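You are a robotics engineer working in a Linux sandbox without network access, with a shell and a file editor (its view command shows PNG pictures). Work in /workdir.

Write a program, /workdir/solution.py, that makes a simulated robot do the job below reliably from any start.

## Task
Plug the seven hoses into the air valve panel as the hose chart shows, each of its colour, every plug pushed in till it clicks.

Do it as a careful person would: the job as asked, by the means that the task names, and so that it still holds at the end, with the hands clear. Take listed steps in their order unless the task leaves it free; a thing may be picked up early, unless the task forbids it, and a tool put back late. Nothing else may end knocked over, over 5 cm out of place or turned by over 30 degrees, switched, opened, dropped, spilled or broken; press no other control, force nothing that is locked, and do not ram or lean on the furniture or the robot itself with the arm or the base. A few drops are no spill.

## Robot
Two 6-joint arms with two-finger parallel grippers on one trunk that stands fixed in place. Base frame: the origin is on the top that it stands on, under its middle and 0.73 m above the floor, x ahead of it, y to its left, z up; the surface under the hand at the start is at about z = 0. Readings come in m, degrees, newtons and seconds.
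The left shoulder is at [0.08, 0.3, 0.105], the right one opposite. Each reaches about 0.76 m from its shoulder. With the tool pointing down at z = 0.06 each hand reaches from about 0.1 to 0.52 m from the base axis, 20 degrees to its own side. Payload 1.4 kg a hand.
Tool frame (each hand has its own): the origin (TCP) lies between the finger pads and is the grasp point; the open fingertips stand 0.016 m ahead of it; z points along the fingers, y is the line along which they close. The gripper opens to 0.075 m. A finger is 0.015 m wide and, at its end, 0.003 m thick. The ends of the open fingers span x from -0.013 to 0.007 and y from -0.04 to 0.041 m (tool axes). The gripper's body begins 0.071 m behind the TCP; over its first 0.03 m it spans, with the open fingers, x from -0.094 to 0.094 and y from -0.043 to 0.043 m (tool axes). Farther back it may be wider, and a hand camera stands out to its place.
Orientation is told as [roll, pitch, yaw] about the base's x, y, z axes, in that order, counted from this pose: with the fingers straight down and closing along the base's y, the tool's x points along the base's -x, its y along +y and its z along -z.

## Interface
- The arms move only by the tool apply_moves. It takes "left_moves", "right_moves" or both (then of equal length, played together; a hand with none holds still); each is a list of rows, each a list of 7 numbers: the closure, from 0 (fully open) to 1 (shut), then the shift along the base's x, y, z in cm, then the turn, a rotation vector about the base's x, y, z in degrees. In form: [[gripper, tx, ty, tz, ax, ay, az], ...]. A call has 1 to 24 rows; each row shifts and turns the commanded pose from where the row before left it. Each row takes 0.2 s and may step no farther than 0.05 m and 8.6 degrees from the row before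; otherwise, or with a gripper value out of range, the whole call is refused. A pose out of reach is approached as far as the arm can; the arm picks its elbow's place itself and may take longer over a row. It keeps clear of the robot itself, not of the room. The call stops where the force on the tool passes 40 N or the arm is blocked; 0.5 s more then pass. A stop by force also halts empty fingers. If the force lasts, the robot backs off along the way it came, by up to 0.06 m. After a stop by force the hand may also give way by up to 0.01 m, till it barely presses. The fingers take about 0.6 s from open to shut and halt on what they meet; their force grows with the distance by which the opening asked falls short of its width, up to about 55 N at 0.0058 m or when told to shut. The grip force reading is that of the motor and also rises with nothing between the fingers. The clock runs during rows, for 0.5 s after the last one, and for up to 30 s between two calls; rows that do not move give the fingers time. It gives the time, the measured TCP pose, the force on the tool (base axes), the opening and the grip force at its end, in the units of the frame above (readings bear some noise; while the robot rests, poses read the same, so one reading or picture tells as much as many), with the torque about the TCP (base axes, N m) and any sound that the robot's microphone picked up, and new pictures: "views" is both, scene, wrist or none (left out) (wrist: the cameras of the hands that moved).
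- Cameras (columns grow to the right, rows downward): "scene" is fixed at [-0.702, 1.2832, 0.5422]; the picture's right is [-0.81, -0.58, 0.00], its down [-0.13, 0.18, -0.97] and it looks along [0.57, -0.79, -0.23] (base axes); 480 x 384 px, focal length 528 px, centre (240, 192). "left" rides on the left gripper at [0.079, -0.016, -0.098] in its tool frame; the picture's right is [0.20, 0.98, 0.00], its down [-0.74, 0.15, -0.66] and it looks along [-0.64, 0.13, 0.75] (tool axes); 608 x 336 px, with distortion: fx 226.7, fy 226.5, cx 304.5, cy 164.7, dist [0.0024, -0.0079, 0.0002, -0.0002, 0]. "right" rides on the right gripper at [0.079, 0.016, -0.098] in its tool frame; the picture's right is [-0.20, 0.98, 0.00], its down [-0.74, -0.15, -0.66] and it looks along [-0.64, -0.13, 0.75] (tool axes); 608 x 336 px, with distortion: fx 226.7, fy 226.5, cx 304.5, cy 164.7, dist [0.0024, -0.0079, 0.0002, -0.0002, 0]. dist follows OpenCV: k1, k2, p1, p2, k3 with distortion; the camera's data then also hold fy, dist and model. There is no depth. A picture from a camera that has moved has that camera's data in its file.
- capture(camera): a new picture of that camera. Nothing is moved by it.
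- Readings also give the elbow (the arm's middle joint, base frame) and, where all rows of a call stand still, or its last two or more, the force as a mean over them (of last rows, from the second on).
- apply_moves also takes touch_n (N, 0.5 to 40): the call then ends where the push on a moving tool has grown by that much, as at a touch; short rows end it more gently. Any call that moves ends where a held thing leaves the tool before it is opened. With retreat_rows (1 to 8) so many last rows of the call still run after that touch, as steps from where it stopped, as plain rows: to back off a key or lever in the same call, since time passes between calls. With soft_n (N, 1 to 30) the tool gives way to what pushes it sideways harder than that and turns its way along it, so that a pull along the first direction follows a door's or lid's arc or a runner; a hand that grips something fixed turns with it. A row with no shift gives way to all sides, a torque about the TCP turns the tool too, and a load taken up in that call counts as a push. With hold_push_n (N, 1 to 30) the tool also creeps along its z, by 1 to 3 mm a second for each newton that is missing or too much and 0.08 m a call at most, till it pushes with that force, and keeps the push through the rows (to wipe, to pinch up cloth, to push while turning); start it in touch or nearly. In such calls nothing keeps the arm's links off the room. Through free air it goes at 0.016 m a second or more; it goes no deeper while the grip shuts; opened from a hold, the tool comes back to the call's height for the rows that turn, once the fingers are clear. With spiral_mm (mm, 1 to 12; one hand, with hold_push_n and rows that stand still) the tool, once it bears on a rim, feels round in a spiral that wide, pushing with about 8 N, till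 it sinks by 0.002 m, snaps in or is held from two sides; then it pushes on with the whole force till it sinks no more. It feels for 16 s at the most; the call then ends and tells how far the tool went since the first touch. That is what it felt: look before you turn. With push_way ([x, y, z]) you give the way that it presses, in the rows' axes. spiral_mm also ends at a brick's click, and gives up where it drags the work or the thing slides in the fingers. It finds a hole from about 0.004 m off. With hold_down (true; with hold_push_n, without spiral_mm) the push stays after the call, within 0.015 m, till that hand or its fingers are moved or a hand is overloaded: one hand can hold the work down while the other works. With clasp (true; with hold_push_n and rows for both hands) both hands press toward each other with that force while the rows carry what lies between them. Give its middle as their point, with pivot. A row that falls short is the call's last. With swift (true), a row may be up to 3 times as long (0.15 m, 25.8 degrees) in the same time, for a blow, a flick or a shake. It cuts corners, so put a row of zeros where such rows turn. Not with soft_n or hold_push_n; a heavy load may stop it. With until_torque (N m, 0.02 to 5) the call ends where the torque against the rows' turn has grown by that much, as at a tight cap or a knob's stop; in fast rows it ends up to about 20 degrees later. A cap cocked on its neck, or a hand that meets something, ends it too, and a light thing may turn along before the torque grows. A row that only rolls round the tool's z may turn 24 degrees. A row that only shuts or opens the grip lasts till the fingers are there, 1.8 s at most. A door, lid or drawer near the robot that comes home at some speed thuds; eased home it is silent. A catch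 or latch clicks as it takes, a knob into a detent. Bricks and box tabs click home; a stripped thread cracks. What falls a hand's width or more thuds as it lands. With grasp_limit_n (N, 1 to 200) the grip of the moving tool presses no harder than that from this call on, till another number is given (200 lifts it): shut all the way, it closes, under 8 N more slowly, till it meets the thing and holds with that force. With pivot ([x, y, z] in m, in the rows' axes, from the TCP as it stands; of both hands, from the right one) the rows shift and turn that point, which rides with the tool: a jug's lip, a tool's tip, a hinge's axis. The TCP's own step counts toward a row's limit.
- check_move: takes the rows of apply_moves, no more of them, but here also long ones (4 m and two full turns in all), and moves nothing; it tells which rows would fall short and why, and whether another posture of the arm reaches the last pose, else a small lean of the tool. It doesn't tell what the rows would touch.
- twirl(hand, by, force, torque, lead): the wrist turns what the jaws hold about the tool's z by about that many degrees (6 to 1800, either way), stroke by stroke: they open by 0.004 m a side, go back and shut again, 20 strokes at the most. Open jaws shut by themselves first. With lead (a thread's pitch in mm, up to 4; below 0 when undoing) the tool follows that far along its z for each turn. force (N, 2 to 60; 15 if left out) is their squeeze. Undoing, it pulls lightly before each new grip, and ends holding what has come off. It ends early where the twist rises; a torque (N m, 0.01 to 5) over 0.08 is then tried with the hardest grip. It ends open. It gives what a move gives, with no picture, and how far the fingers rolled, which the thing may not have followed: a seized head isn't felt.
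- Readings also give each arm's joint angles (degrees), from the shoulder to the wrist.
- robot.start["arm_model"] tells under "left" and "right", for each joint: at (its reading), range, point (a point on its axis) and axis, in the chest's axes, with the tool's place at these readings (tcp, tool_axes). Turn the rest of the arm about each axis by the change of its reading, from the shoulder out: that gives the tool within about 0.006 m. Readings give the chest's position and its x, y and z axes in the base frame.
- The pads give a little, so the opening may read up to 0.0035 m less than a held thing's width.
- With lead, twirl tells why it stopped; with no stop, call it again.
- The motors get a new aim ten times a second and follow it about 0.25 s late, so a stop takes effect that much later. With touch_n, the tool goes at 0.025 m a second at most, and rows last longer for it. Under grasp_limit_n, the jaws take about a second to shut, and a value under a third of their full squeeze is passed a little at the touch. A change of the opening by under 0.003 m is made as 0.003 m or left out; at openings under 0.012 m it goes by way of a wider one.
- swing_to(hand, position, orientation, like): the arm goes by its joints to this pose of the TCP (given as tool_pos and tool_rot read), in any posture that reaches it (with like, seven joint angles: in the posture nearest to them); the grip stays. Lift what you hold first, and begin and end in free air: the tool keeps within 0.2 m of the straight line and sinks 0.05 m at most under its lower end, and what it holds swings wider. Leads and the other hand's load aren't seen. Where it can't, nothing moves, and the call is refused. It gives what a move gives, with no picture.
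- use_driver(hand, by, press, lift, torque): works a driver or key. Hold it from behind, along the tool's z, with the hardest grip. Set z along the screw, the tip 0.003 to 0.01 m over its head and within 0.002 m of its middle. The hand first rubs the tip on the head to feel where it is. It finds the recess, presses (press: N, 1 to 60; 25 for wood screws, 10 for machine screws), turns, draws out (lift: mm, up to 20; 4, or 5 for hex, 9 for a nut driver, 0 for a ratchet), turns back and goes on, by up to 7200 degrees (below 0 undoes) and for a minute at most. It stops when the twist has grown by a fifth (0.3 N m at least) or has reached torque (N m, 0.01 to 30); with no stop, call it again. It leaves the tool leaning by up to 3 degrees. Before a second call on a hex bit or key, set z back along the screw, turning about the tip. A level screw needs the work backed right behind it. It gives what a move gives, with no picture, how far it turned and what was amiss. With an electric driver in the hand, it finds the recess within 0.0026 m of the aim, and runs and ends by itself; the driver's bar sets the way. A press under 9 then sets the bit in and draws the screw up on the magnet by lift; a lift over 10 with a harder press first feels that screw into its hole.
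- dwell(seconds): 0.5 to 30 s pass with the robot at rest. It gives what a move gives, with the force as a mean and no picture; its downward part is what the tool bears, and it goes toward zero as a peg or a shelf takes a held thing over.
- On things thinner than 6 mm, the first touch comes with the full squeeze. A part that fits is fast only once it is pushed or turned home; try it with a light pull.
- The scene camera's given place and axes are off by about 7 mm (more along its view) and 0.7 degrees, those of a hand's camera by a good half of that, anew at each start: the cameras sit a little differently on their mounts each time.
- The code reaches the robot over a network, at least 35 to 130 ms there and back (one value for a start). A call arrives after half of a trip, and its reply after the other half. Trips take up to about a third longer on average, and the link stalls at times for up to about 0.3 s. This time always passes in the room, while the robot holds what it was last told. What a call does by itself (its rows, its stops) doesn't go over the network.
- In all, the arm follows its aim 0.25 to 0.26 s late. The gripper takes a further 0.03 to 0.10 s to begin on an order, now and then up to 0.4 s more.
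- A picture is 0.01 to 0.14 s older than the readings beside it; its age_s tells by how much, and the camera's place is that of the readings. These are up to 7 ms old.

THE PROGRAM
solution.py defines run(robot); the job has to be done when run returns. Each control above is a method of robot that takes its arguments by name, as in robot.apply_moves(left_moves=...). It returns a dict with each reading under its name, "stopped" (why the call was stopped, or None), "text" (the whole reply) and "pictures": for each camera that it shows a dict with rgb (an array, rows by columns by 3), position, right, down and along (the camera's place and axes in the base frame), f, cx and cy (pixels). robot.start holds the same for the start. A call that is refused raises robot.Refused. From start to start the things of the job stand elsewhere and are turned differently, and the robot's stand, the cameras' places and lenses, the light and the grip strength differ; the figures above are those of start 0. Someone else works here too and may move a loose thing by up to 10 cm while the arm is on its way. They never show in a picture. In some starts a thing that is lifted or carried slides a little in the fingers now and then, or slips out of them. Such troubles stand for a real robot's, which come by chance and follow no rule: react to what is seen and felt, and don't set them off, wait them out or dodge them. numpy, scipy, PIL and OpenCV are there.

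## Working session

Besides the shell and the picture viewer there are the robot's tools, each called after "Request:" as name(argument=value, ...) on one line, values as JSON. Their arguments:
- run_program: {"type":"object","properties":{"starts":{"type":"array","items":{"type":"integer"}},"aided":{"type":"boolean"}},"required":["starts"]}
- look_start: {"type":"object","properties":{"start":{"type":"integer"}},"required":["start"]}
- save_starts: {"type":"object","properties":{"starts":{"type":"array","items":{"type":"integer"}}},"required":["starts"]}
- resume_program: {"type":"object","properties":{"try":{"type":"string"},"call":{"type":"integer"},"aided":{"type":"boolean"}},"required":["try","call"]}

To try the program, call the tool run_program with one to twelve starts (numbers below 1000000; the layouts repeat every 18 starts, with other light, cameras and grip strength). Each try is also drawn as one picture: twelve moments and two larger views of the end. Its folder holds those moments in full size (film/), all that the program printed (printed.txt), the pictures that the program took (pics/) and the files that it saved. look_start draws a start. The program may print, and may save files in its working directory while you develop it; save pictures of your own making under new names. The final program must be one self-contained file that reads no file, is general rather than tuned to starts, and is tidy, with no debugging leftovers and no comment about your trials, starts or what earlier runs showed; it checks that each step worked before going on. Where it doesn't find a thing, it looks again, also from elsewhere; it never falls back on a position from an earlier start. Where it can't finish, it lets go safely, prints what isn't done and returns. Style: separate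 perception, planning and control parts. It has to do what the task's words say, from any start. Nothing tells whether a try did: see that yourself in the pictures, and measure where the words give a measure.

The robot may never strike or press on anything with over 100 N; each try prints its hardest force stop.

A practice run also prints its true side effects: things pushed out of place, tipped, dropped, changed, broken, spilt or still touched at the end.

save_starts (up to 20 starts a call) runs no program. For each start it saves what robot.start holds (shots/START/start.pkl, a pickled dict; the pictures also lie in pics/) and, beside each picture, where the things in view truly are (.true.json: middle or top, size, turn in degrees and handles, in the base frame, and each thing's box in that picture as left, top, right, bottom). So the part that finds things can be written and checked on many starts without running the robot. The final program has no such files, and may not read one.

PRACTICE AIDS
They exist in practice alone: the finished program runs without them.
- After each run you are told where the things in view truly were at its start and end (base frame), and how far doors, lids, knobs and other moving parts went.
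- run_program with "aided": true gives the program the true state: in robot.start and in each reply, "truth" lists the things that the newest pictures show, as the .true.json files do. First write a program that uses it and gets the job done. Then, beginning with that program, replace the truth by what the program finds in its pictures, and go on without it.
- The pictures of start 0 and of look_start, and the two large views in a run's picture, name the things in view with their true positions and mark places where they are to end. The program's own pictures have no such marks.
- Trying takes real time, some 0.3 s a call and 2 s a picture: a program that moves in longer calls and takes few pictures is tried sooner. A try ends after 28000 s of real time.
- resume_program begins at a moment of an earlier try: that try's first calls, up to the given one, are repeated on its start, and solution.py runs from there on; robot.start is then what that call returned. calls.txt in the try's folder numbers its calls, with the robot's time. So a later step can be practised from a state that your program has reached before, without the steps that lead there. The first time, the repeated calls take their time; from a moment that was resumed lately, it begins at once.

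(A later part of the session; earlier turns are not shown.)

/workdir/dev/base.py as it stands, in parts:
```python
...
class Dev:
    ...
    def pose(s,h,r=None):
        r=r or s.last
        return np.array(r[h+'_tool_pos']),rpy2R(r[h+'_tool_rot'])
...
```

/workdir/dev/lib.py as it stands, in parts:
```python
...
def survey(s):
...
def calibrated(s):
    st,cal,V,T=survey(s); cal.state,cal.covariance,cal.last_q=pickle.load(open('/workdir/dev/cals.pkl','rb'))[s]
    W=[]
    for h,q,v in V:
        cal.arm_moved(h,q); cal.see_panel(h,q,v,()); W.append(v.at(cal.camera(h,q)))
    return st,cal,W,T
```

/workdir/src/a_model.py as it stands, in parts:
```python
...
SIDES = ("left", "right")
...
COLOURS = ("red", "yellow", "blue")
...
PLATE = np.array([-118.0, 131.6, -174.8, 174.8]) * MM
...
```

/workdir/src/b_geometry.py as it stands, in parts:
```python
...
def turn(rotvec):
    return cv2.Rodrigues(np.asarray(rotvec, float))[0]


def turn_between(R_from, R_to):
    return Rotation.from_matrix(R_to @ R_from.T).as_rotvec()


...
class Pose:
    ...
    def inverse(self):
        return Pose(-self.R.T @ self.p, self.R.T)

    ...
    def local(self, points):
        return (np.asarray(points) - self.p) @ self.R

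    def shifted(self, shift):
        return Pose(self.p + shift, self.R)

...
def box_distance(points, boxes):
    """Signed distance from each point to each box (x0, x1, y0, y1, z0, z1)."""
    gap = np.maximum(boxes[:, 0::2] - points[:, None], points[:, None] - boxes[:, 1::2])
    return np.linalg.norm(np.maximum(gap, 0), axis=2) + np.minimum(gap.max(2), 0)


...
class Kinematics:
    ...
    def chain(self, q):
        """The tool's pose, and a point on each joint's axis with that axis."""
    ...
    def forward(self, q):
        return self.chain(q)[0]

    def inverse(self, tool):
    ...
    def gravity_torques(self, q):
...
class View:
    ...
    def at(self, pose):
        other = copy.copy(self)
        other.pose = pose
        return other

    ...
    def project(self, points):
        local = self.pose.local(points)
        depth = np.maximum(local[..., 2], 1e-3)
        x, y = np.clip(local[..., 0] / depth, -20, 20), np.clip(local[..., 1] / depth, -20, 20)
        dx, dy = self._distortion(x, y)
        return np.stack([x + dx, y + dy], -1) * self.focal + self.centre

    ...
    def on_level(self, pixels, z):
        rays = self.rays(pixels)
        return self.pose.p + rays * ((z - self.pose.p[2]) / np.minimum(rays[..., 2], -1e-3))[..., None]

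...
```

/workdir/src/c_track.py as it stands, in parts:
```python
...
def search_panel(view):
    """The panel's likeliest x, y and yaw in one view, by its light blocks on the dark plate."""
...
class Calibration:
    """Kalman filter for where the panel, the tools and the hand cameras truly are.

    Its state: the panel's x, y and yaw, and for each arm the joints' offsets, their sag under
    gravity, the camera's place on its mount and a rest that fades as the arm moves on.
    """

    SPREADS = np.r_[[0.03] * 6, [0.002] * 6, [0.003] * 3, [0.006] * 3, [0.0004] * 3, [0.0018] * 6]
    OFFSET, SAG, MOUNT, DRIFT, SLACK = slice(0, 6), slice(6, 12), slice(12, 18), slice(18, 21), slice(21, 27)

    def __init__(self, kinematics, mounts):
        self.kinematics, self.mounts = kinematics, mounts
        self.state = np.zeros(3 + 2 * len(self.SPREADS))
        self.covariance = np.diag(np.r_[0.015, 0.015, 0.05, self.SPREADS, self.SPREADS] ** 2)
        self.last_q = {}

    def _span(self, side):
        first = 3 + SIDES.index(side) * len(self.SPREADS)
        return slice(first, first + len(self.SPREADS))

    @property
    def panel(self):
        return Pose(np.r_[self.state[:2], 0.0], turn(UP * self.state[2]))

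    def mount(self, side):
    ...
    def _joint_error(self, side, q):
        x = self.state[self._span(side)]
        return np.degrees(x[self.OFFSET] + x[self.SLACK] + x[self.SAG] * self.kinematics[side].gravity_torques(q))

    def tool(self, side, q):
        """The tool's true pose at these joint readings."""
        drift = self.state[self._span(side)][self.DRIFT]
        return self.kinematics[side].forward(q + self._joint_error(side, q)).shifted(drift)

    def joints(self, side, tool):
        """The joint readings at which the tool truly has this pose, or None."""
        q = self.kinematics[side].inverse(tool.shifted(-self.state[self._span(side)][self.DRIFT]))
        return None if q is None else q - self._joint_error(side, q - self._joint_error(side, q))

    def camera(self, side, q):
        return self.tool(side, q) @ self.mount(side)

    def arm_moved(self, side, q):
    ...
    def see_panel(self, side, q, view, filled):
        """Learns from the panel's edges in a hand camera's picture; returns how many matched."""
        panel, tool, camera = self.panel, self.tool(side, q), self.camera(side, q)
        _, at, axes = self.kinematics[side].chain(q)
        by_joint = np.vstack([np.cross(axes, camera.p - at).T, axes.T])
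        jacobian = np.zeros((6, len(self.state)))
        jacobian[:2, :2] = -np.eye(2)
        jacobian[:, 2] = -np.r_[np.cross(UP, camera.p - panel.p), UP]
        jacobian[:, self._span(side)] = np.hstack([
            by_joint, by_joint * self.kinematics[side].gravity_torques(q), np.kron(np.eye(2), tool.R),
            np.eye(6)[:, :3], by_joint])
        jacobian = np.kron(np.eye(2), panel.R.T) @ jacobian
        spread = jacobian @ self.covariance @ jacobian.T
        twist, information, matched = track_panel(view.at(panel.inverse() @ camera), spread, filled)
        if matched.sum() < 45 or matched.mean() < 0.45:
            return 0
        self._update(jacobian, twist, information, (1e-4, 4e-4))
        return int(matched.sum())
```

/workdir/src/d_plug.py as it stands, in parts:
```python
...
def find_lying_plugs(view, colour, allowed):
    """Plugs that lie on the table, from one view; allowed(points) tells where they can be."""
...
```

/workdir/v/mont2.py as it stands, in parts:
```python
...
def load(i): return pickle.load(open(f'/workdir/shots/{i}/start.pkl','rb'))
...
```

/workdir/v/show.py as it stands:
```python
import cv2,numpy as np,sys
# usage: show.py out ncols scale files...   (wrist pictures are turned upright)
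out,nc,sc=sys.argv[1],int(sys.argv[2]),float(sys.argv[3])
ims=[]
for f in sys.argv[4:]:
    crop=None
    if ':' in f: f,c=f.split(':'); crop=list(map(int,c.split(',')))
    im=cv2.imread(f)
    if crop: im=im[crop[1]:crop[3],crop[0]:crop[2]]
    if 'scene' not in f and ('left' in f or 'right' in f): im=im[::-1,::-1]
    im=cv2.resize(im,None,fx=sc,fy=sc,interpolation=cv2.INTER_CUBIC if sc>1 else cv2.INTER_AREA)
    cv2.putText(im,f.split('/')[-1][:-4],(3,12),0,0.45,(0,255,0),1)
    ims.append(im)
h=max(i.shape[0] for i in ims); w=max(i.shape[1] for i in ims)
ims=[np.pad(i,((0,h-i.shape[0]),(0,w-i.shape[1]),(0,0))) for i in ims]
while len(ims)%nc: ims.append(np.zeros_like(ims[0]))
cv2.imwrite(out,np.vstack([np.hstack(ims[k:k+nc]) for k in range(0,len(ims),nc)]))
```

```bash
cd /workdir; python3 - <<'E'
s=open('src/c_track.py').read()
s=s.replace('''    Its state: the panel's x, y and yaw, and for each arm the joints' offsets, their sag under
    gravity, the camera's place on its mount and a rest that fades as the arm moves on.
''','''    Its state: the panel's x, y and yaw, and for each arm the joints' offsets, their sag under
    gravity, the camera's place on its mount, a shift of the whole arm, and a rest that fades as
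    the arm moves on.
''')
s=s.replace('''    SPREADS = np.r_[[0.03] * 6, [0.002] * 6, [0.003] * 3, [0.006] * 3, [0.0004] * 3, [0.0018] * 6]
    OFFSET, SAG, MOUNT, DRIFT, SLACK = slice(0, 6), slice(6, 12), slice(12, 18), slice(18, 21), slice(21, 27)
''','''    SPREADS = np.r_[[0.03] * 6, [0.002] * 6, [0.003] * 3, [0.006] * 3, [0.01] * 3, [0.0004] * 3, [0.0018] * 6]
    OFFSET, SAG, MOUNT = slice(0, 6), slice(6, 12), slice(12, 18)
    SHIFT, DRIFT, SLACK = slice(18, 21), slice(21, 24), slice(24, 30)
''')
s=s.replace('''    def tool(self, side, q):
        """The tool's true pose at these joint readings."""
        drift = self.state[self._span(side)][self.DRIFT]
        return self.kinematics[side].forward(q + self._joint_error(side, q)).shifted(drift)
''','''    def _shift(self, side):
        x = self.state[self._span(side)]
        return x[self.SHIFT] + x[self.DRIFT]

    def tool(self, side, q):
        """The tool's true pose at these joint readings."""
        return self.kinematics[side].forward(q + self._joint_error(side, q)).shifted(self._shift(side))
''')
s=s.replace("tool.shifted(-self.state[self._span(side)][self.DRIFT])","tool.shifted(-self._shift(side))")
s=s.replace("            np.eye(6)[:, :3], by_joint])","            np.eye(6)[:, :3], np.eye(6)[:, :3], by_joint])")
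s=s.replace("np.r_[0.015, 0.015, 0.05, self.SPREADS","np.r_[0.025, 0.025, 0.05, self.SPREADS")
open('src/c_track.py','w').write(s)
E
cat > dev/t2.py <<'E'
exec(open('dev/lib.py').read())
import os
first=pickle.load(open('dev/first.pkl','rb')) if os.path.exists('dev/first.pkl') else {}
out={}
for s in range(18):
    st,cal,V,T=survey(s); t=time.time()
    F=first.setdefault(s,None) or [search_panel(v.at(cal.camera(h,q))) for h,q,v in V]; first[s]=F
    order=np.argsort([-f[0] for f in F]); t1=time.time()-t
    cal.state[:3]=F[order[0]][1]; N=[]; D=[]
    for k in order:
        h,q,v=V[k]; cal.arm_moved(h,q); c0=cal.panel.inverse()@cal.camera(h,q); N.append(cal.see_panel(h,q,v,())); c1=cal.panel.inverse()@cal.camera(h,q)
        if N[-1]: D.append(round(np.linalg.norm(c0.local(np.zeros(3))-c1.local(np.zeros(3)))*1000,1))
    o=[]
    for h in SIDES:
        x=cal.state[cal._span(h)]; K=cal.kinematics[h]; q=K.inverse(Pose(np.array([0.397,0.294*K.sign,0.12]),np.diag([-1.,1,-1])))
        o.append('%s %s'%((x[cal.SHIFT]*1000).round(0),((cal.tool(h,q).p-K.forward(q).p-x[cal.SHIFT]-x[cal.DRIFT])*1000).round(0)))
    print(s,np.array(D),' | '.join(o),round(math.degrees(cal.state[2]),1))
    out[s]=cal
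pickle.dump(first,open('dev/first.pkl','wb'))
pickle.dump({s:(c.state,c.covariance,c.last_q) for s,c in out.items()},open('dev/cals.pkl','wb'))
E
python3 dev/t2.py
```

```text
0 [ 3.8 20.4  7.4  4.5  6.1  2.4  3.1] [-2. -5. -3.] [5. 2. 2.] | [3. 6. 1.] [-6. -7. -3.] -0.7
1 [ 3.2 25.2 10.   9.5  0.9  7.5  4.6  6.7  3.7] [-0. -1. -1.] [8. 3. 1.] | [-1.  2. -3.] [12.  4.  2.] 0.4
2 [ 3.5 12.2  3.7  5.3  6.1  9.9  6.3  3.6] [-2. -2. -0.] [ 7.  1. -2.] | [ 0.  2. -1.] [ 3.  0. -2.] -0.0
3 [ 3.3 18.2 11.   5.4  2.1  8.5  6.8  5. ] [-8. -1. -3.] [12.  0.  1.] | [7. 1. 2.] [-5.  3. -4.] -0.2
4 [ 1.3 15.4  4.7  4.7  5.3  3.3  3.7  3.1  2.2] [-9. -1. -2.] [18. -2.  2.] | [8. 1. 1.] [-2.  2. -2.] -0.1
5 [ 3.3 19.1  4.5  3.1  5.1  2.4  4.2  2.9  2.6  6.4] [ 3. -4.  3.] [-13.  10.  -3.] | [-2.  0. -1.] [5. 9. 1.] 1.4
6 [ 3.9 10.9  4.9  8.4  3.6  3.2] [ 7. -1.  2.] [-5. -1. -3.] | [-8. -0. -2.] [13.  3. -1.] 0.3
7 [ 1.4 11.2  5.1  2.7  9.2  3.3  3.1  6.7  3. ] [ 0. -5.  1.] [ 4.  8. -0.] | [-1.  3.  0.] [ 9.  2. -3.] 0.5
8 [3.7 8.7 9.8 9.9 1.3 4.4 4.6 3.4 3.6 2. ] [ 0. -4.  2.] [-9.  7. -2.] | [3. 3. 1.] [-4.  3. -0.] 0.9
9 [3.8 5.  2.3 2.5 6.5 9.1 3.4 4.7] [-2. -4. -1.] [ 4.  4. -1.] | [ 1.  4. -1.] [ 1. -2. -1.] -0.0
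10 [ 1.4  6.8  2.8  1.4 20.1  4.7  6.8  1.6  3.6  3.5  7.5] [-4.  0. -5.] [11. -8.  5.] | [5. 1. 4.] [-9. -5. -3.] -1.1
11 [ 2.8 13.2  8.7  4.3  1.7  5.6  4.9  3.4  3.2] [-7. -4. -3.] [13.  8.  2.] | [ 5.  2. -2.] [8. 8. 2.] 0.5
12 [ 2.5  7.8 13.3  8.6  4.1  6.3  2.   3.5] [-9. -3.  1.] [ 4.  1. -2.] | [10.  3.  2.] [-23.  -2.  -2.] -0.7
13 [ 2.7  4.2 15.9  4.1  4.1  2.5  1.4  4.2  8.6  5.3] [ 3. -3.  3.] [-12.  -1.  -4.] | [-1.  2. -1.] [-8. -1. -1.] 0.1
14 [ 4.4 16.7  6.9  8.1 10.2  3.8  5.3  6.6] [-1. -4.  3.] [-9.  9. -5.] | [ 2.  4. -1.] [-5.  5. -1.] 0.6
15 [3.1 7.3 7.7 3.  5.7 7.1 3.6 1.6 4.6 3.9] [-6. -4.  1.] [11.  5.  0.] | [ 4.  3. -1.] [2. 2. 0.] 0.2
16 [ 3.6  7.7  4.3 24.7  8.5  2.5  1.7  1.9  2.6  3.3  3.1] [ 4. -1.  4.] [-10.   4.  -4.] | [-2.  1. -5.] [7. 6. 3.] 1.0
17 [ 2.9 12.2 15.2  1.4  2.3  3.6  2.7  3.1  3.6  1. ] [ 5. -2.  2.] [-8. -4. -2.] | [-4.  1.  0.] [-3. -3. -1.] -0.3
```

```bash
cd /workdir; python3 - <<'E'
s=open('src/c_track.py').read()
s=s.replace("[0.01] * 3, [0.0004]","[0.003] * 3, [0.0004]")
s=s.replace('''        self.last_q = {}

''','''        self.last_q = {}
        for side, arm in kinematics.items():
            # In the middle of its reach an arm reads its position well, whatever its joints' offsets.
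            middle = Pose(arm.base * [1, 1, 0] + [0.33, 0, 0.11], np.diag([-1.0, 1.0, -1.0]))
            _, at, axes = arm.chain(arm.inverse(middle))
            mix = np.eye(len(self.state))
            mix[self._span(side), self._span(side)][self.SHIFT, self.OFFSET] = -np.cross(axes, middle.p - at).T
            self.covariance = mix @ self.covariance @ mix.T

''')
open('src/c_track.py','w').write(s)
E
python3 dev/t2.py | cut -c1-170; sed -i 's/,np.degrees(cal.state\[3:9\]).*$/)/' dev/t5.py; python3 dev/t5.py 0 1 2 3 4 5 > /tmp/a & python3 dev/t5.py 10 11 12 13 16 17 > /tmp/b; wait; cat /tmp/a /tmp/b | cut -c1-420
```

```text
0 [ 3.8 21.6  7.7  4.7  4.8  2.5  2.3] [-5. -7. -3.] [5. 6. 2.] | [6. 4. 2.] [-6. -4. -3.] -0.2
1 [ 3.2 21.6  7.9 11.9  1.2  5.4  4.9  6.5  3.8] [-8. -3. -1.] [8. 2. 1.] | [-13.   0.  -4.] [13.  2.  3.] 0.1
2 [3.5 6.4 5.2 7.3 4.2 2.3 3.6] [-7. -3. -0.] [ 7.  1. -2.] | [-5.  1.  0.] [ 4.  1. -2.] -0.0
3 [ 3.3 22.5 10.1  7.   1.4  6.6  6.6  5. ] [-13.  -4.  -3.] [12.  2.  1.] | [ 5. -3.  2.] [-5.  5. -4.] 0.0
4 [ 1.3 18.9  6.   6.5  4.3  1.7  3.8  3.2  2.4] [-19.  -3.  -2.] [18.  0.  2.] | [ 2. -1.  1.] [-2.  4. -2.] 0.2
5 [3.4 9.1 4.9 3.6 5.3 2.3 3.9 0.5 2.5 6.4] [13. -5.  4.] [-13.   4.  -4.] | [-5.  0. -2.] [6. 1. 1.] 0.2
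6 [ 3.9 12.5  4.5  8.9 10.1  5.6  1. ] [5. 2. 1.] [-5. -4. -3.] | [-15.   2.  -1.] [13. -1. -2.] -0.2
7 [1.4 7.7 3.7 3.6 2.3 3.  2.8 3.1] [-4. -7.  2.] [ 4.  6. -0.] | [-9.  1.  2.] [ 9. -0. -4.] 0.2
8 [ 3.7 10.2  9.6 10.8  0.6  4.3  2.6  4.2  3. ] [ 9. -5.  1.] [-9.  4. -2.] | [5. 2. 1.] [-4. -1. -1.] 0.2
9 [3.8 3.7 3.  2.5 5.3 3.4 2.5] [-4. -5. -1.] [ 4.  5. -0.] | [-0.  2. -1.] [ 1. -2. -0.] 0.0
10 [ 1.4  7.1  2.8  1.4 19.7  4.9  7.9  1.5  1.7  3.4  7.1] [-11.   1.  -6.] [11. -3.  5.] | [8. 1. 4.] [-9.  0. -4.] -0.2
11 [ 2.8 14.4 10.5  3.7  0.9  5.8  2.1  3.5] [-14.  -7.  -2.] [13.  5.  1.] | [-8. -3. -0.] [9. 4. 0.] 0.1
12 [ 2.5  7.8 20.5  6.7  3.9  4.4  1.5  3.6] [-4. -7.  1.] [ 4.  6. -2.] | [23. -1.  3.] [-22.   2.  -2.] 0.1
13 [ 2.8  5.1 10.4  4.2  4.1  2.5  1.4  4.8  6.4  5.1] [13. -0.  3.] [-12.  -1.  -5.] | [ 8.  4. -1.] [-8. -2. -1.] -0.0
14 [ 4.3 14.9  6.8  9.2  8.7  1.3  5.3  6.5] [ 8. -8.  4.] [-9.  7. -6.] | [ 6. -1. -1.] [-5.  2. -1.] 0.1
15 [3.1 7.6 9.1 2.3 4.6 5.9 3.6 1.6 4.5 4. ] [-11.  -7.   1.] [11.  6.  0.] | [-1. -1. -2.] [2. 3. 1.] 0.2
16 [ 3.6  6.8  4.4 29.5  7.5  2.6  1.7  1.8  2.5  3.4  3.1] [10. -1.  5.] [-11.  -1.  -5.] | [-6.  2. -6.] [ 6. -0.  5.] 0.2
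17 [ 2.9 12.2  7.1  2.6  2.1  3.7  2.8  2.   3.5  1.1] [9. 1. 2.] [-8. -3. -2.] | [2. 4. 1.] [-2. -2. -2.] -0.1
0 shift   0.2  -3.8 yaw  0.61 scale -0.007 rms 3.8 max 14.9 | shift  -0.8   2.2 yaw -0.56 scale -0.002 rms 1.9 max 5.5
1 shift  -1.8  -1.6 yaw  0.30 scale  0.001 rms 2.4 max 9.1 | shift   1.2   3.7 yaw -0.65 scale -0.010 rms 2.0 max 4.8
2 shift  -0.6  -2.1 yaw  0.33 scale -0.001 rms 1.4 max 3.8 | shift   0.5   1.5 yaw -0.46 scale -0.018 rms 3.2 max 8.6
3 shift  -1.8  -4.7 yaw  0.66 scale -0.006 rms 2.8 max 8.2 | shift   0.2   2.8 yaw -0.63 scale -0.006 rms 2.2 max 6.6
4 shift  -1.3  -2.5 yaw  0.30 scale  0.000 rms 0.3 max 1.0 | shift  -0.2   1.1 yaw -0.11 scale -0.004 rms 1.8 max 5.3
5 shift  -2.7  -2.6 yaw  0.35 scale  0.004 rms 1.2 max 3.9 | shift  -0.6   1.1 yaw -0.24 scale -0.003 rms 2.1 max 6.1
10 shift   1.9  -2.8 yaw -0.08 scale -0.003 rms 1.2 max 4.0 | shift  -0.6   1.8 yaw -0.23 scale -0.000 rms 1.1 max 3.6
11 shift  -1.1  -3.9 yaw  0.46 scale -0.001 rms 2.7 max 8.3 | shift   0.7  -0.8 yaw  0.05 scale  0.000 rms 1.2 max 4.4
12 shift   0.6  -2.9 yaw  0.42 scale -0.009 rms 3.2 max 9.4 | shift   1.7   1.6 yaw -0.29 scale -0.002 rms 1.0 max 4.1
13 shift  -2.6  -3.2 yaw  0.39 scale -0.001 rms 2.6 max 9.2 | shift  -3.8   3.0 yaw -0.63 scale -0.003 rms 1.8 max 4.2
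16 shift  -1.0  -1.6 yaw  0.09 scale  0.003 rms 0.8 max 2.1 | shift  -1.6  -0.3 yaw -0.16 scale  0.003 rms 1.3 max 3.1
17 shift  -0.0  -0.3 yaw  0.01 scale -0.001 rms 1.2 max 4.4 | shift  -0.7   4.3 yaw -0.53 scale -0.007 rms 1.4 max 4.2
```

```bash
cd /workdir; cat > dev/t6.py <<'E'
exec(open('dev/lib.py').read())
for s in map(int,sys.argv[1:]):
    st,cal,V,T=survey(s); cal.state,cal.covariance,cal.last_q=pickle.load(open('/workdir/dev/cals.pkl','rb'))[s]
    TP=[(t['name'].split()[0],np.array(t['centre'])) for t in T if 'plug' in t['name']]
    def allowed(p):
        l=cal.panel.local(p); return (box_distance(l,np.r_[PLATE,-1,1][None])[:,0]>0)&(p[:,0]>0)
    o=[]
    for i,(h,q,v) in enumerate(V):
        cal.arm_moved(h,q); n=cal.see_panel(h,q,v,()); v=v.at(cal.camera(h,q)); E=[]
        for c in COLOURS:
            for p in find_lying_plugs(v,c,allowed):
                e=p.pose.p+0.0031*p.axis
                d=[np.linalg.norm(e-x) if cc==c else 9 for cc,x in TP]; k=int(np.argmin(d))
                if d[k]<0.026 and p.score>0.9: E.append((e-TP[k][1])[:2]*1000)
        if E: o.append('%d(%d):%s'%(i,n,np.mean(E,0).round(0).astype(int)))
    print(s,*o)
E
python3 dev/t6.py 0 1 2 3 > /tmp/a & python3 dev/t6.py 11 12 13 17 > /tmp/b; wait; cat /tmp/a /tmp/b | cut -c1-420
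```

```text
0 0(0):[-4  4] 1(273):[3 0] 2(300):[ 3 -1] 3(177):[ 4 -2] 4(0):[-4  3] 5(0):[-14   3] 9(0):[-3 -2] 10(325):[ 2 -1] 11(252):[1 1] 12(210):[2 1] 13(179):[1 1] 14(68):[1 0] 17(0):[-7 -2]
1 0(128):[1 0] 1(296):[0 0] 2(295):[ 1 -2] 3(166):[ 1 -1] 4(207):[ 0 -1] 5(0):[-5  1] 8(0):[-9  3] 9(0):[-3 -2] 10(303):[1 0] 11(280):[1 0] 12(194):[1 1] 13(226):[1 0] 14(0):[-6 -2]
2 1(323):[ 1 -1] 3(216):[ 1 -1] 4(240):[ 0 -1] 5(0):[-4  1] 9(0):[-5 -3] 10(275):[0 0] 12(140):[0 1] 13(0):[-5 -3] 14(0):[-10  -4]
3 0(0):[-5  1] 1(296):[ 1 -1] 2(257):[ 1 -2] 3(188):[ 1 -2] 4(201):[ 0 -2] 5(0):[-7  0] 8(0):[-11   2] 9(0):[-4 -2] 10(263):[ 1 -1] 11(244):[ 1 -1] 12(156):[2 0] 13(181):[1 0] 14(0):[-7 -2]
11 0(0):[-4  1] 1(265):[ 1 -1] 2(292):[ 1 -2] 3(206):[ 2 -2] 4(98):[ 1 -2] 5(0):[-7  1] 9(104):[ 2 -1] 10(302):[ 1 -1] 11(222):[0 0] 12(220):[1 0] 13(203):[1 0] 14(45):[2 0] 17(0):[-4  0]
12 0(0):[-3  2] 1(286):[ 1 -1] 3(187):[ 2 -1] 4(216):[ 2 -2] 5(0):[-8  1] 9(0):[-1 -1] 10(268):[ 2 -1] 11(260):[ 2 -1] 12(118):[3 0] 13(123):[1 0] 14(0):[1 1]
13 0(231):[ 0 -1] 1(278):[ 0 -2] 2(191):[ 0 -2] 3(233):[ 0 -3] 4(231):[ 0 -2] 5(0):[-4  0] 6(0):[-8 -1] 7(0):[-9 -3] 8(0):[-4 -2] 9(0):[-5 -5] 10(273):[0 0] 11(302):[-1  0] 12(134):[0 1] 13(207):[0 0]
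17 0(139):[1 0] 1(325):[0 0] 3(234):[1 0] 4(217):[0 0] 5(72):[ 1 -1] 8(0):[-3 -1] 9(0):[-3 -1] 10(232):[0 1] 11(273):[0 1] 12(158):[0 2] 13(199):[0 2] 14(0):[-5 -1]
```

```bash
cd /workdir; cat > dev/t7.py <<'E'
exec(open('dev/lib.py').read())
C=pickle.load(open('dev/cals.pkl','rb')); X=np.array([C[s][0] for s in C])
n=len(Calibration.SPREADS)
for a in (0,1):
    x=X[:,3+a*n:3+(a+1)*n]
    for nm in ('OFFSET','SAG','MOUNT','SHIFT'):
        sl=getattr(Calibration,nm); print(a,nm,'mean',(x[:,sl].mean(0)*1000).round(1),'std',(x[:,sl].std(0)*1000).round(1))
I={}
for s in range(18):
    if s in (10,13,16): continue
    st,cal,V,T=survey(s); cal.state,cal.covariance,cal.last_q=C[s]
    for i,(h,q,v) in enumerate(V):
        cal.arm_moved(h,q); c0=cal.panel.inverse()@cal.camera(h,q); m=cal.see_panel(h,q,v,()); c1=cal.panel.inverse()@cal.camera(h,q)
        if m>150: I.setdefault(i,[]).append(np.r_[(c1.p-c0.p)*1000,np.degrees(turn_between(c0.R,c1.R))])
for i in sorted(I): print(i,len(I[i]),np.mean(I[i],0).round(2),np.std(I[i],0).round(2))
print(cal.kinematics['left'].gravity_torques(V[0][1]),cal.kinematics['left'].gravity_torques(V[4][1]))
E
python3 dev/t7.py
```

```text
0 OFFSET mean [  2.9  -0.7   0.3  -7.6  15.4 -16.9] std [ 6.6  3.2 14.9 27.9 25.6 41.5]
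0 SAG mean [ 0.   0.4  0.1  0.1 -0.   0. ] std [0.  0.5 0.3 0.1 0.  0. ]
0 MOUNT mean [ 1.4 -0.5 -1.2 -2.6 -1.   0.2] std [2.3 2.3 3.2 3.8 2.8 2.9]
0 SHIFT mean [-1.9 -3.8  0.3] std [10.   3.2  2.8]
1 OFFSET mean [ 5.1 -0.   0.6 -0.6  9.7 12.4] std [ 5.7  7.  13.9 23.8 20.9 31.4]
1 SAG mean [0.  0.4 0.1 0.1 0.  0. ] std [0.  0.5 0.4 0.1 0.  0. ]
1 MOUNT mean [-0.4 -0.9  1.9 -1.1 -1.5 -0.4] std [2.5 2.3 3.4 4.4 4.1 2.4]
1 SHIFT mean [ 0.2  0.8 -0.1] std [8.9 2.1 2.3]
0 1 [ 0.21 -0.72  0.26 -0.21 -0.31 -0.04] [0. 0. 0. 0. 0. 0.]
1 15 [-0.01  0.42  0.11  0.01  0.03 -0.  ] [0.25 0.35 0.68 0.2  0.14 0.09]
2 15 [-0.21 -0.09 -1.07  0.36  0.01  0.02] [0.25 0.19 0.34 0.1  0.07 0.06]
3 14 [-0.06 -0.02 -0.33  0.08 -0.04  0.11] [0.3  0.18 0.31 0.13 0.08 0.07]
4 12 [ 0.08 -0.06  0.54 -0.25 -0.32 -0.1 ] [0.16 0.22 0.33 0.13 0.13 0.06]
10 15 [-0.11 -0.23  0.33  0.08 -0.07  0.  ] [0.27 0.29 0.47 0.13 0.11 0.03]
11 15 [-0.18 -0.01 -0.74 -0.36  0.06  0.02] [0.24 0.22 0.37 0.08 0.06 0.05]
12 12 [-0.   -0.   -0.27 -0.08 -0.   -0.08] [0.29 0.17 0.13 0.08 0.06 0.06]
13 11 [ 0.37  0.19  0.35  0.25 -0.38  0.08] [0.19 0.23 0.22 0.04 0.09 0.04]
[ 0.    7.69  4.77 -0.03  0.    0.  ] [ 0.    2.89  4.77 -0.05 -0.    0.  ]
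```

```bash
cd /workdir; cat > dev/t8.py <<'E'
exec(open('dev/lib.py').read())
from scipy.optimize import least_squares
D={}
for s in map(int,sys.argv[1:]):
    st,cal,V,T=survey(s); cal.state,cal.covariance,cal.last_q=pickle.load(open('/workdir/dev/cals.pkl','rb'))[s]
    TP=[(t['name'].split()[0],np.array(t['centre'])) for t in T if 'plug' in t['name']]
    def allowed(p):
        l=cal.panel.local(p); return (box_distance(l,np.r_[PLATE,-1,1][None])[:,0]>0)&(p[:,0]>0)
    for i,(h,q,v) in enumerate(V):
        cal.arm_moved(h,q); n=cal.see_panel(h,q,v,()); v=v.at(cal.camera(h,q))
        for c in COLOURS:
            for p in find_lying_plugs(v,c,allowed):
                e=p.pose.p+0.0031*p.axis
                d=[np.linalg.norm(e-x) if cc==c else 9 for cc,x in TP]; k=int(np.argmin(d))
                if d[k]<0.02 and p.score>0.9: D.setdefault((i,n>0),[]).append((v,v.project(e),np.r_[TP[k][1][:2],0.0064]))
for key in sorted(D):
    if len(D[key])<12: continue
    def f(t): return np.r_[np.concatenate([v.at(v.pose@Pose(t[:3],turn(t[3:]))).project(x)-px for v,px,x in D[key]]),t[:3]/0.01,t[3:]/0.05]
    r=least_squares(f,np.zeros(6),loss='soft_l1',x_scale=0.01)
    print(key,len(D[key]),(r.x[:3]*1000).round(1),np.degrees(r.x[3:]).round(2),'rms %.2f -> %.2f'%(np.sqrt((f(np.zeros(6))**2).mean()),np.sqrt((r.fun**2).mean())))
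E
python3 dev/t8.py 0 1 2 3 4 5 6 7 8 9 11 12 14 15 17
```

```text
(0, False) 23 [ 1.5  2.2 -1.1] [-0.24 -0.54 -0.62] rms 2.73 -> 0.76
(0, True) 26 [1.4 0.3 2.3] [ 0.17 -0.27 -0.09] rms 0.72 -> 0.50
(1, True) 59 [ 1.2 -0.8 -0. ] [ 0.05 -0.12  0.06] rms 1.02 -> 0.76
(2, True) 28 [-1.2 -3.4  0.4] [-0.26  0.31  0.17] rms 1.50 -> 0.84
(3, True) 52 [-0.4  0.4  0.2] [0.48 0.1  0.11] rms 1.34 -> 0.73
(4, True) 57 [ 0.7 -0.3  0.9] [0.02 0.04 0.3 ] rms 1.08 -> 0.69
(5, False) 37 [ 3.8 -3.6  2.7] [-0.69 -1.05 -1.23] rms 3.50 -> 1.64
(5, True) 15 [ 2.  -1.4  4.8] [-0.4  -0.54  0.27] rms 1.63 -> 0.63
(8, False) 15 [ 3.7 -2.8  3.3] [-0.68 -1.08 -1.02] rms 3.30 -> 1.16
(9, False) 38 [ 1.1 -1.6 -0.7] [-0.98  0.17  0.17] rms 2.61 -> 1.08
(10, True) 54 [-0.6 -0.4 -0.2] [0.03 0.11 0.11] rms 0.91 -> 0.74
(11, True) 28 [ 1.  -0.3  0.3] [-0.   -0.17  0.07] rms 0.87 -> 0.74
(12, True) 64 [ 2.4  0.6 -0.1] [ 0.32 -0.28 -0.01] rms 1.13 -> 0.78
(13, False) 16 [-1.8  3.3 -2. ] [-0.17  0.76  0.22] rms 2.37 -> 0.53
(13, True) 61 [ 0. -2.  0.] [-0.21  0.01 -0.04] rms 0.90 -> 0.67
(14, False) 45 [ 4.8 -0.8  0.3] [-0.8  -0.04 -0.01] rms 3.74 -> 2.17
```

```bash
cd /workdir; sed -i 's/\[0.0018\] \* 6\]/[0.0025] * 6]/' src/c_track.py; cat > dev/t9.py <<'E'
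exec(open('dev/lib.py').read())
out={}
for s in range(18):
    st,cal,W,T=calibrated(s)
    def allowed(p):
        l=cal.panel.local(p); return (box_distance(l,np.r_[PLATE,-1,1][None])[:,0]>0)&(p[:,0]>0.03)
    P=[]
    for v in W:
        for c in COLOURS:
            for p in find_lying_plugs(v,c,allowed):
                if p.score>0.86: P.append((np.linalg.norm(p.pose.p-v.pose.p),p))
    keep=[]
    for d,p in sorted(P,key=lambda x:x[0]):
        if all(np.linalg.norm(p.pose.p-k.pose.p)>0.018 or k.colour!=p.colour for k in keep): keep.append(p)
    # green dot
    rays=[]
    for v in W:
        r,g,b=v.rgb.astype(float).transpose(2,0,1); m=((g>1.35*r+5)&(g>1.15*b)&~v.blocked).astype(np.uint8)
        n,lab,stats,cen=cv2.connectedComponentsWithStats(m)
        for k in range(1,n):
            x=cal.panel.local(v.on_level(cen[k],0.04))
            if stats[k,4]>40 and 0.15<x[0]<0.5 and abs(x[1])<0.35: rays.append((v.pose.p,v.rays(cen[k])))
    A=sum(np.eye(3)-np.outer(d,d) for o,d in rays); X=np.linalg.solve(A+1e-9*np.eye(3),sum((np.eye(3)-np.outer(d,d))@o for o,d in rays)) if len(rays)>1 else np.zeros(3)
    reds=sorted([cal.panel.local(p.pose.p)[:2].round(3).tolist() for p in keep if p.colour=='red'])
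    print(s,[sum(p.colour==c for p in keep) for c in COLOURS],cal.state[:2].round(3).tolist(),len(rays),(cal.panel.local(X)*1000).round(0),reds[2:])
    out[s]=[(p.colour,p.pose.p,p.pose.R) for p in keep]
pickle.dump(out,open('dev/plugs.pkl','wb'))
E
python3 dev/t9.py; python3 v/show.py v/o.png 2 1.2 runs/020_start9/pics/00[2-4]_left.png runs/020_start4/pics/00[1-4]_left.png
```

```text
0 [4, 4, 6] [0.366, -0.081] 9 [192. 100.  53.] [[0.131, 0.29], [0.174, 0.304]]
1 [4, 4, 6] [0.365, 0.02] 4 [206. 118.  54.] [[0.182, 0.244], [0.226, 0.256]]
2 [3, 4, 6] [0.365, 0.02] 5 [238.  88.  54.] [[0.173, 0.184]]
3 [4, 4, 6] [0.365, 0.019] 4 [232. 107.  52.] [[0.138, 0.249], [0.182, 0.258]]
4 [4, 4, 6] [0.364, 0.02] 5 [202. 117.  56.] [[0.2, 0.239], [0.245, 0.236]]
5 [4, 4, 6] [0.365, 0.119] 4 [207. 111.  54.] [[0.145, 0.253], [0.189, 0.243]]
6 [4, 4, 6] [0.365, 0.021] 3 [221. 135.  55.] [[0.192, 0.257], [0.234, 0.245]]
7 [4, 5, 6] [0.365, 0.02] 4 [193.  99.  56.] [[0.193, 0.22], [0.236, 0.236]]
8 [5, 4, 6] [0.365, 0.019] 3 [237.  90.  56.] [[0.211, -0.257], [0.219, 0.189], [0.261, 0.208]]
9 [3, 4, 6] [0.365, -0.031] 5 [214. 120.  52.] [[0.211, 0.228]]
10 [3, 4, 6] [0.365, -0.279] 4 [187.  44.  56.] [[0.224, 0.217]]
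11 [4, 4, 5] [0.366, -0.081] 4 [240. 152.  53.] [[0.186, 0.245], [0.23, 0.258]]
12 [4, 4, 6] [0.366, 0.019] 4 [226. 140.  52.] [[0.129, 0.289], [0.173, 0.296]]
13 [2, 4, 6] [0.365, 0.218] 4 [222. 144.  54.] []
14 [4, 4, 6] [0.366, 0.019] 3 [232. 134.  49.] [[0.148, 0.27], [0.191, 0.278]]
15 [4, 4, 6] [0.366, 0.069] 4 [230. 273.  55.] [[0.134, 0.239], [0.179, 0.238]]
16 [4, 3, 6] [0.315, 0.269] 3 [214. 111.  55.] [[0.158, 0.253], [0.202, 0.246]]
17 [4, 4, 6] [0.365, 0.07] 3 [223. 128.  48.] [[0.165, 0.243], [0.211, 0.238]]
```

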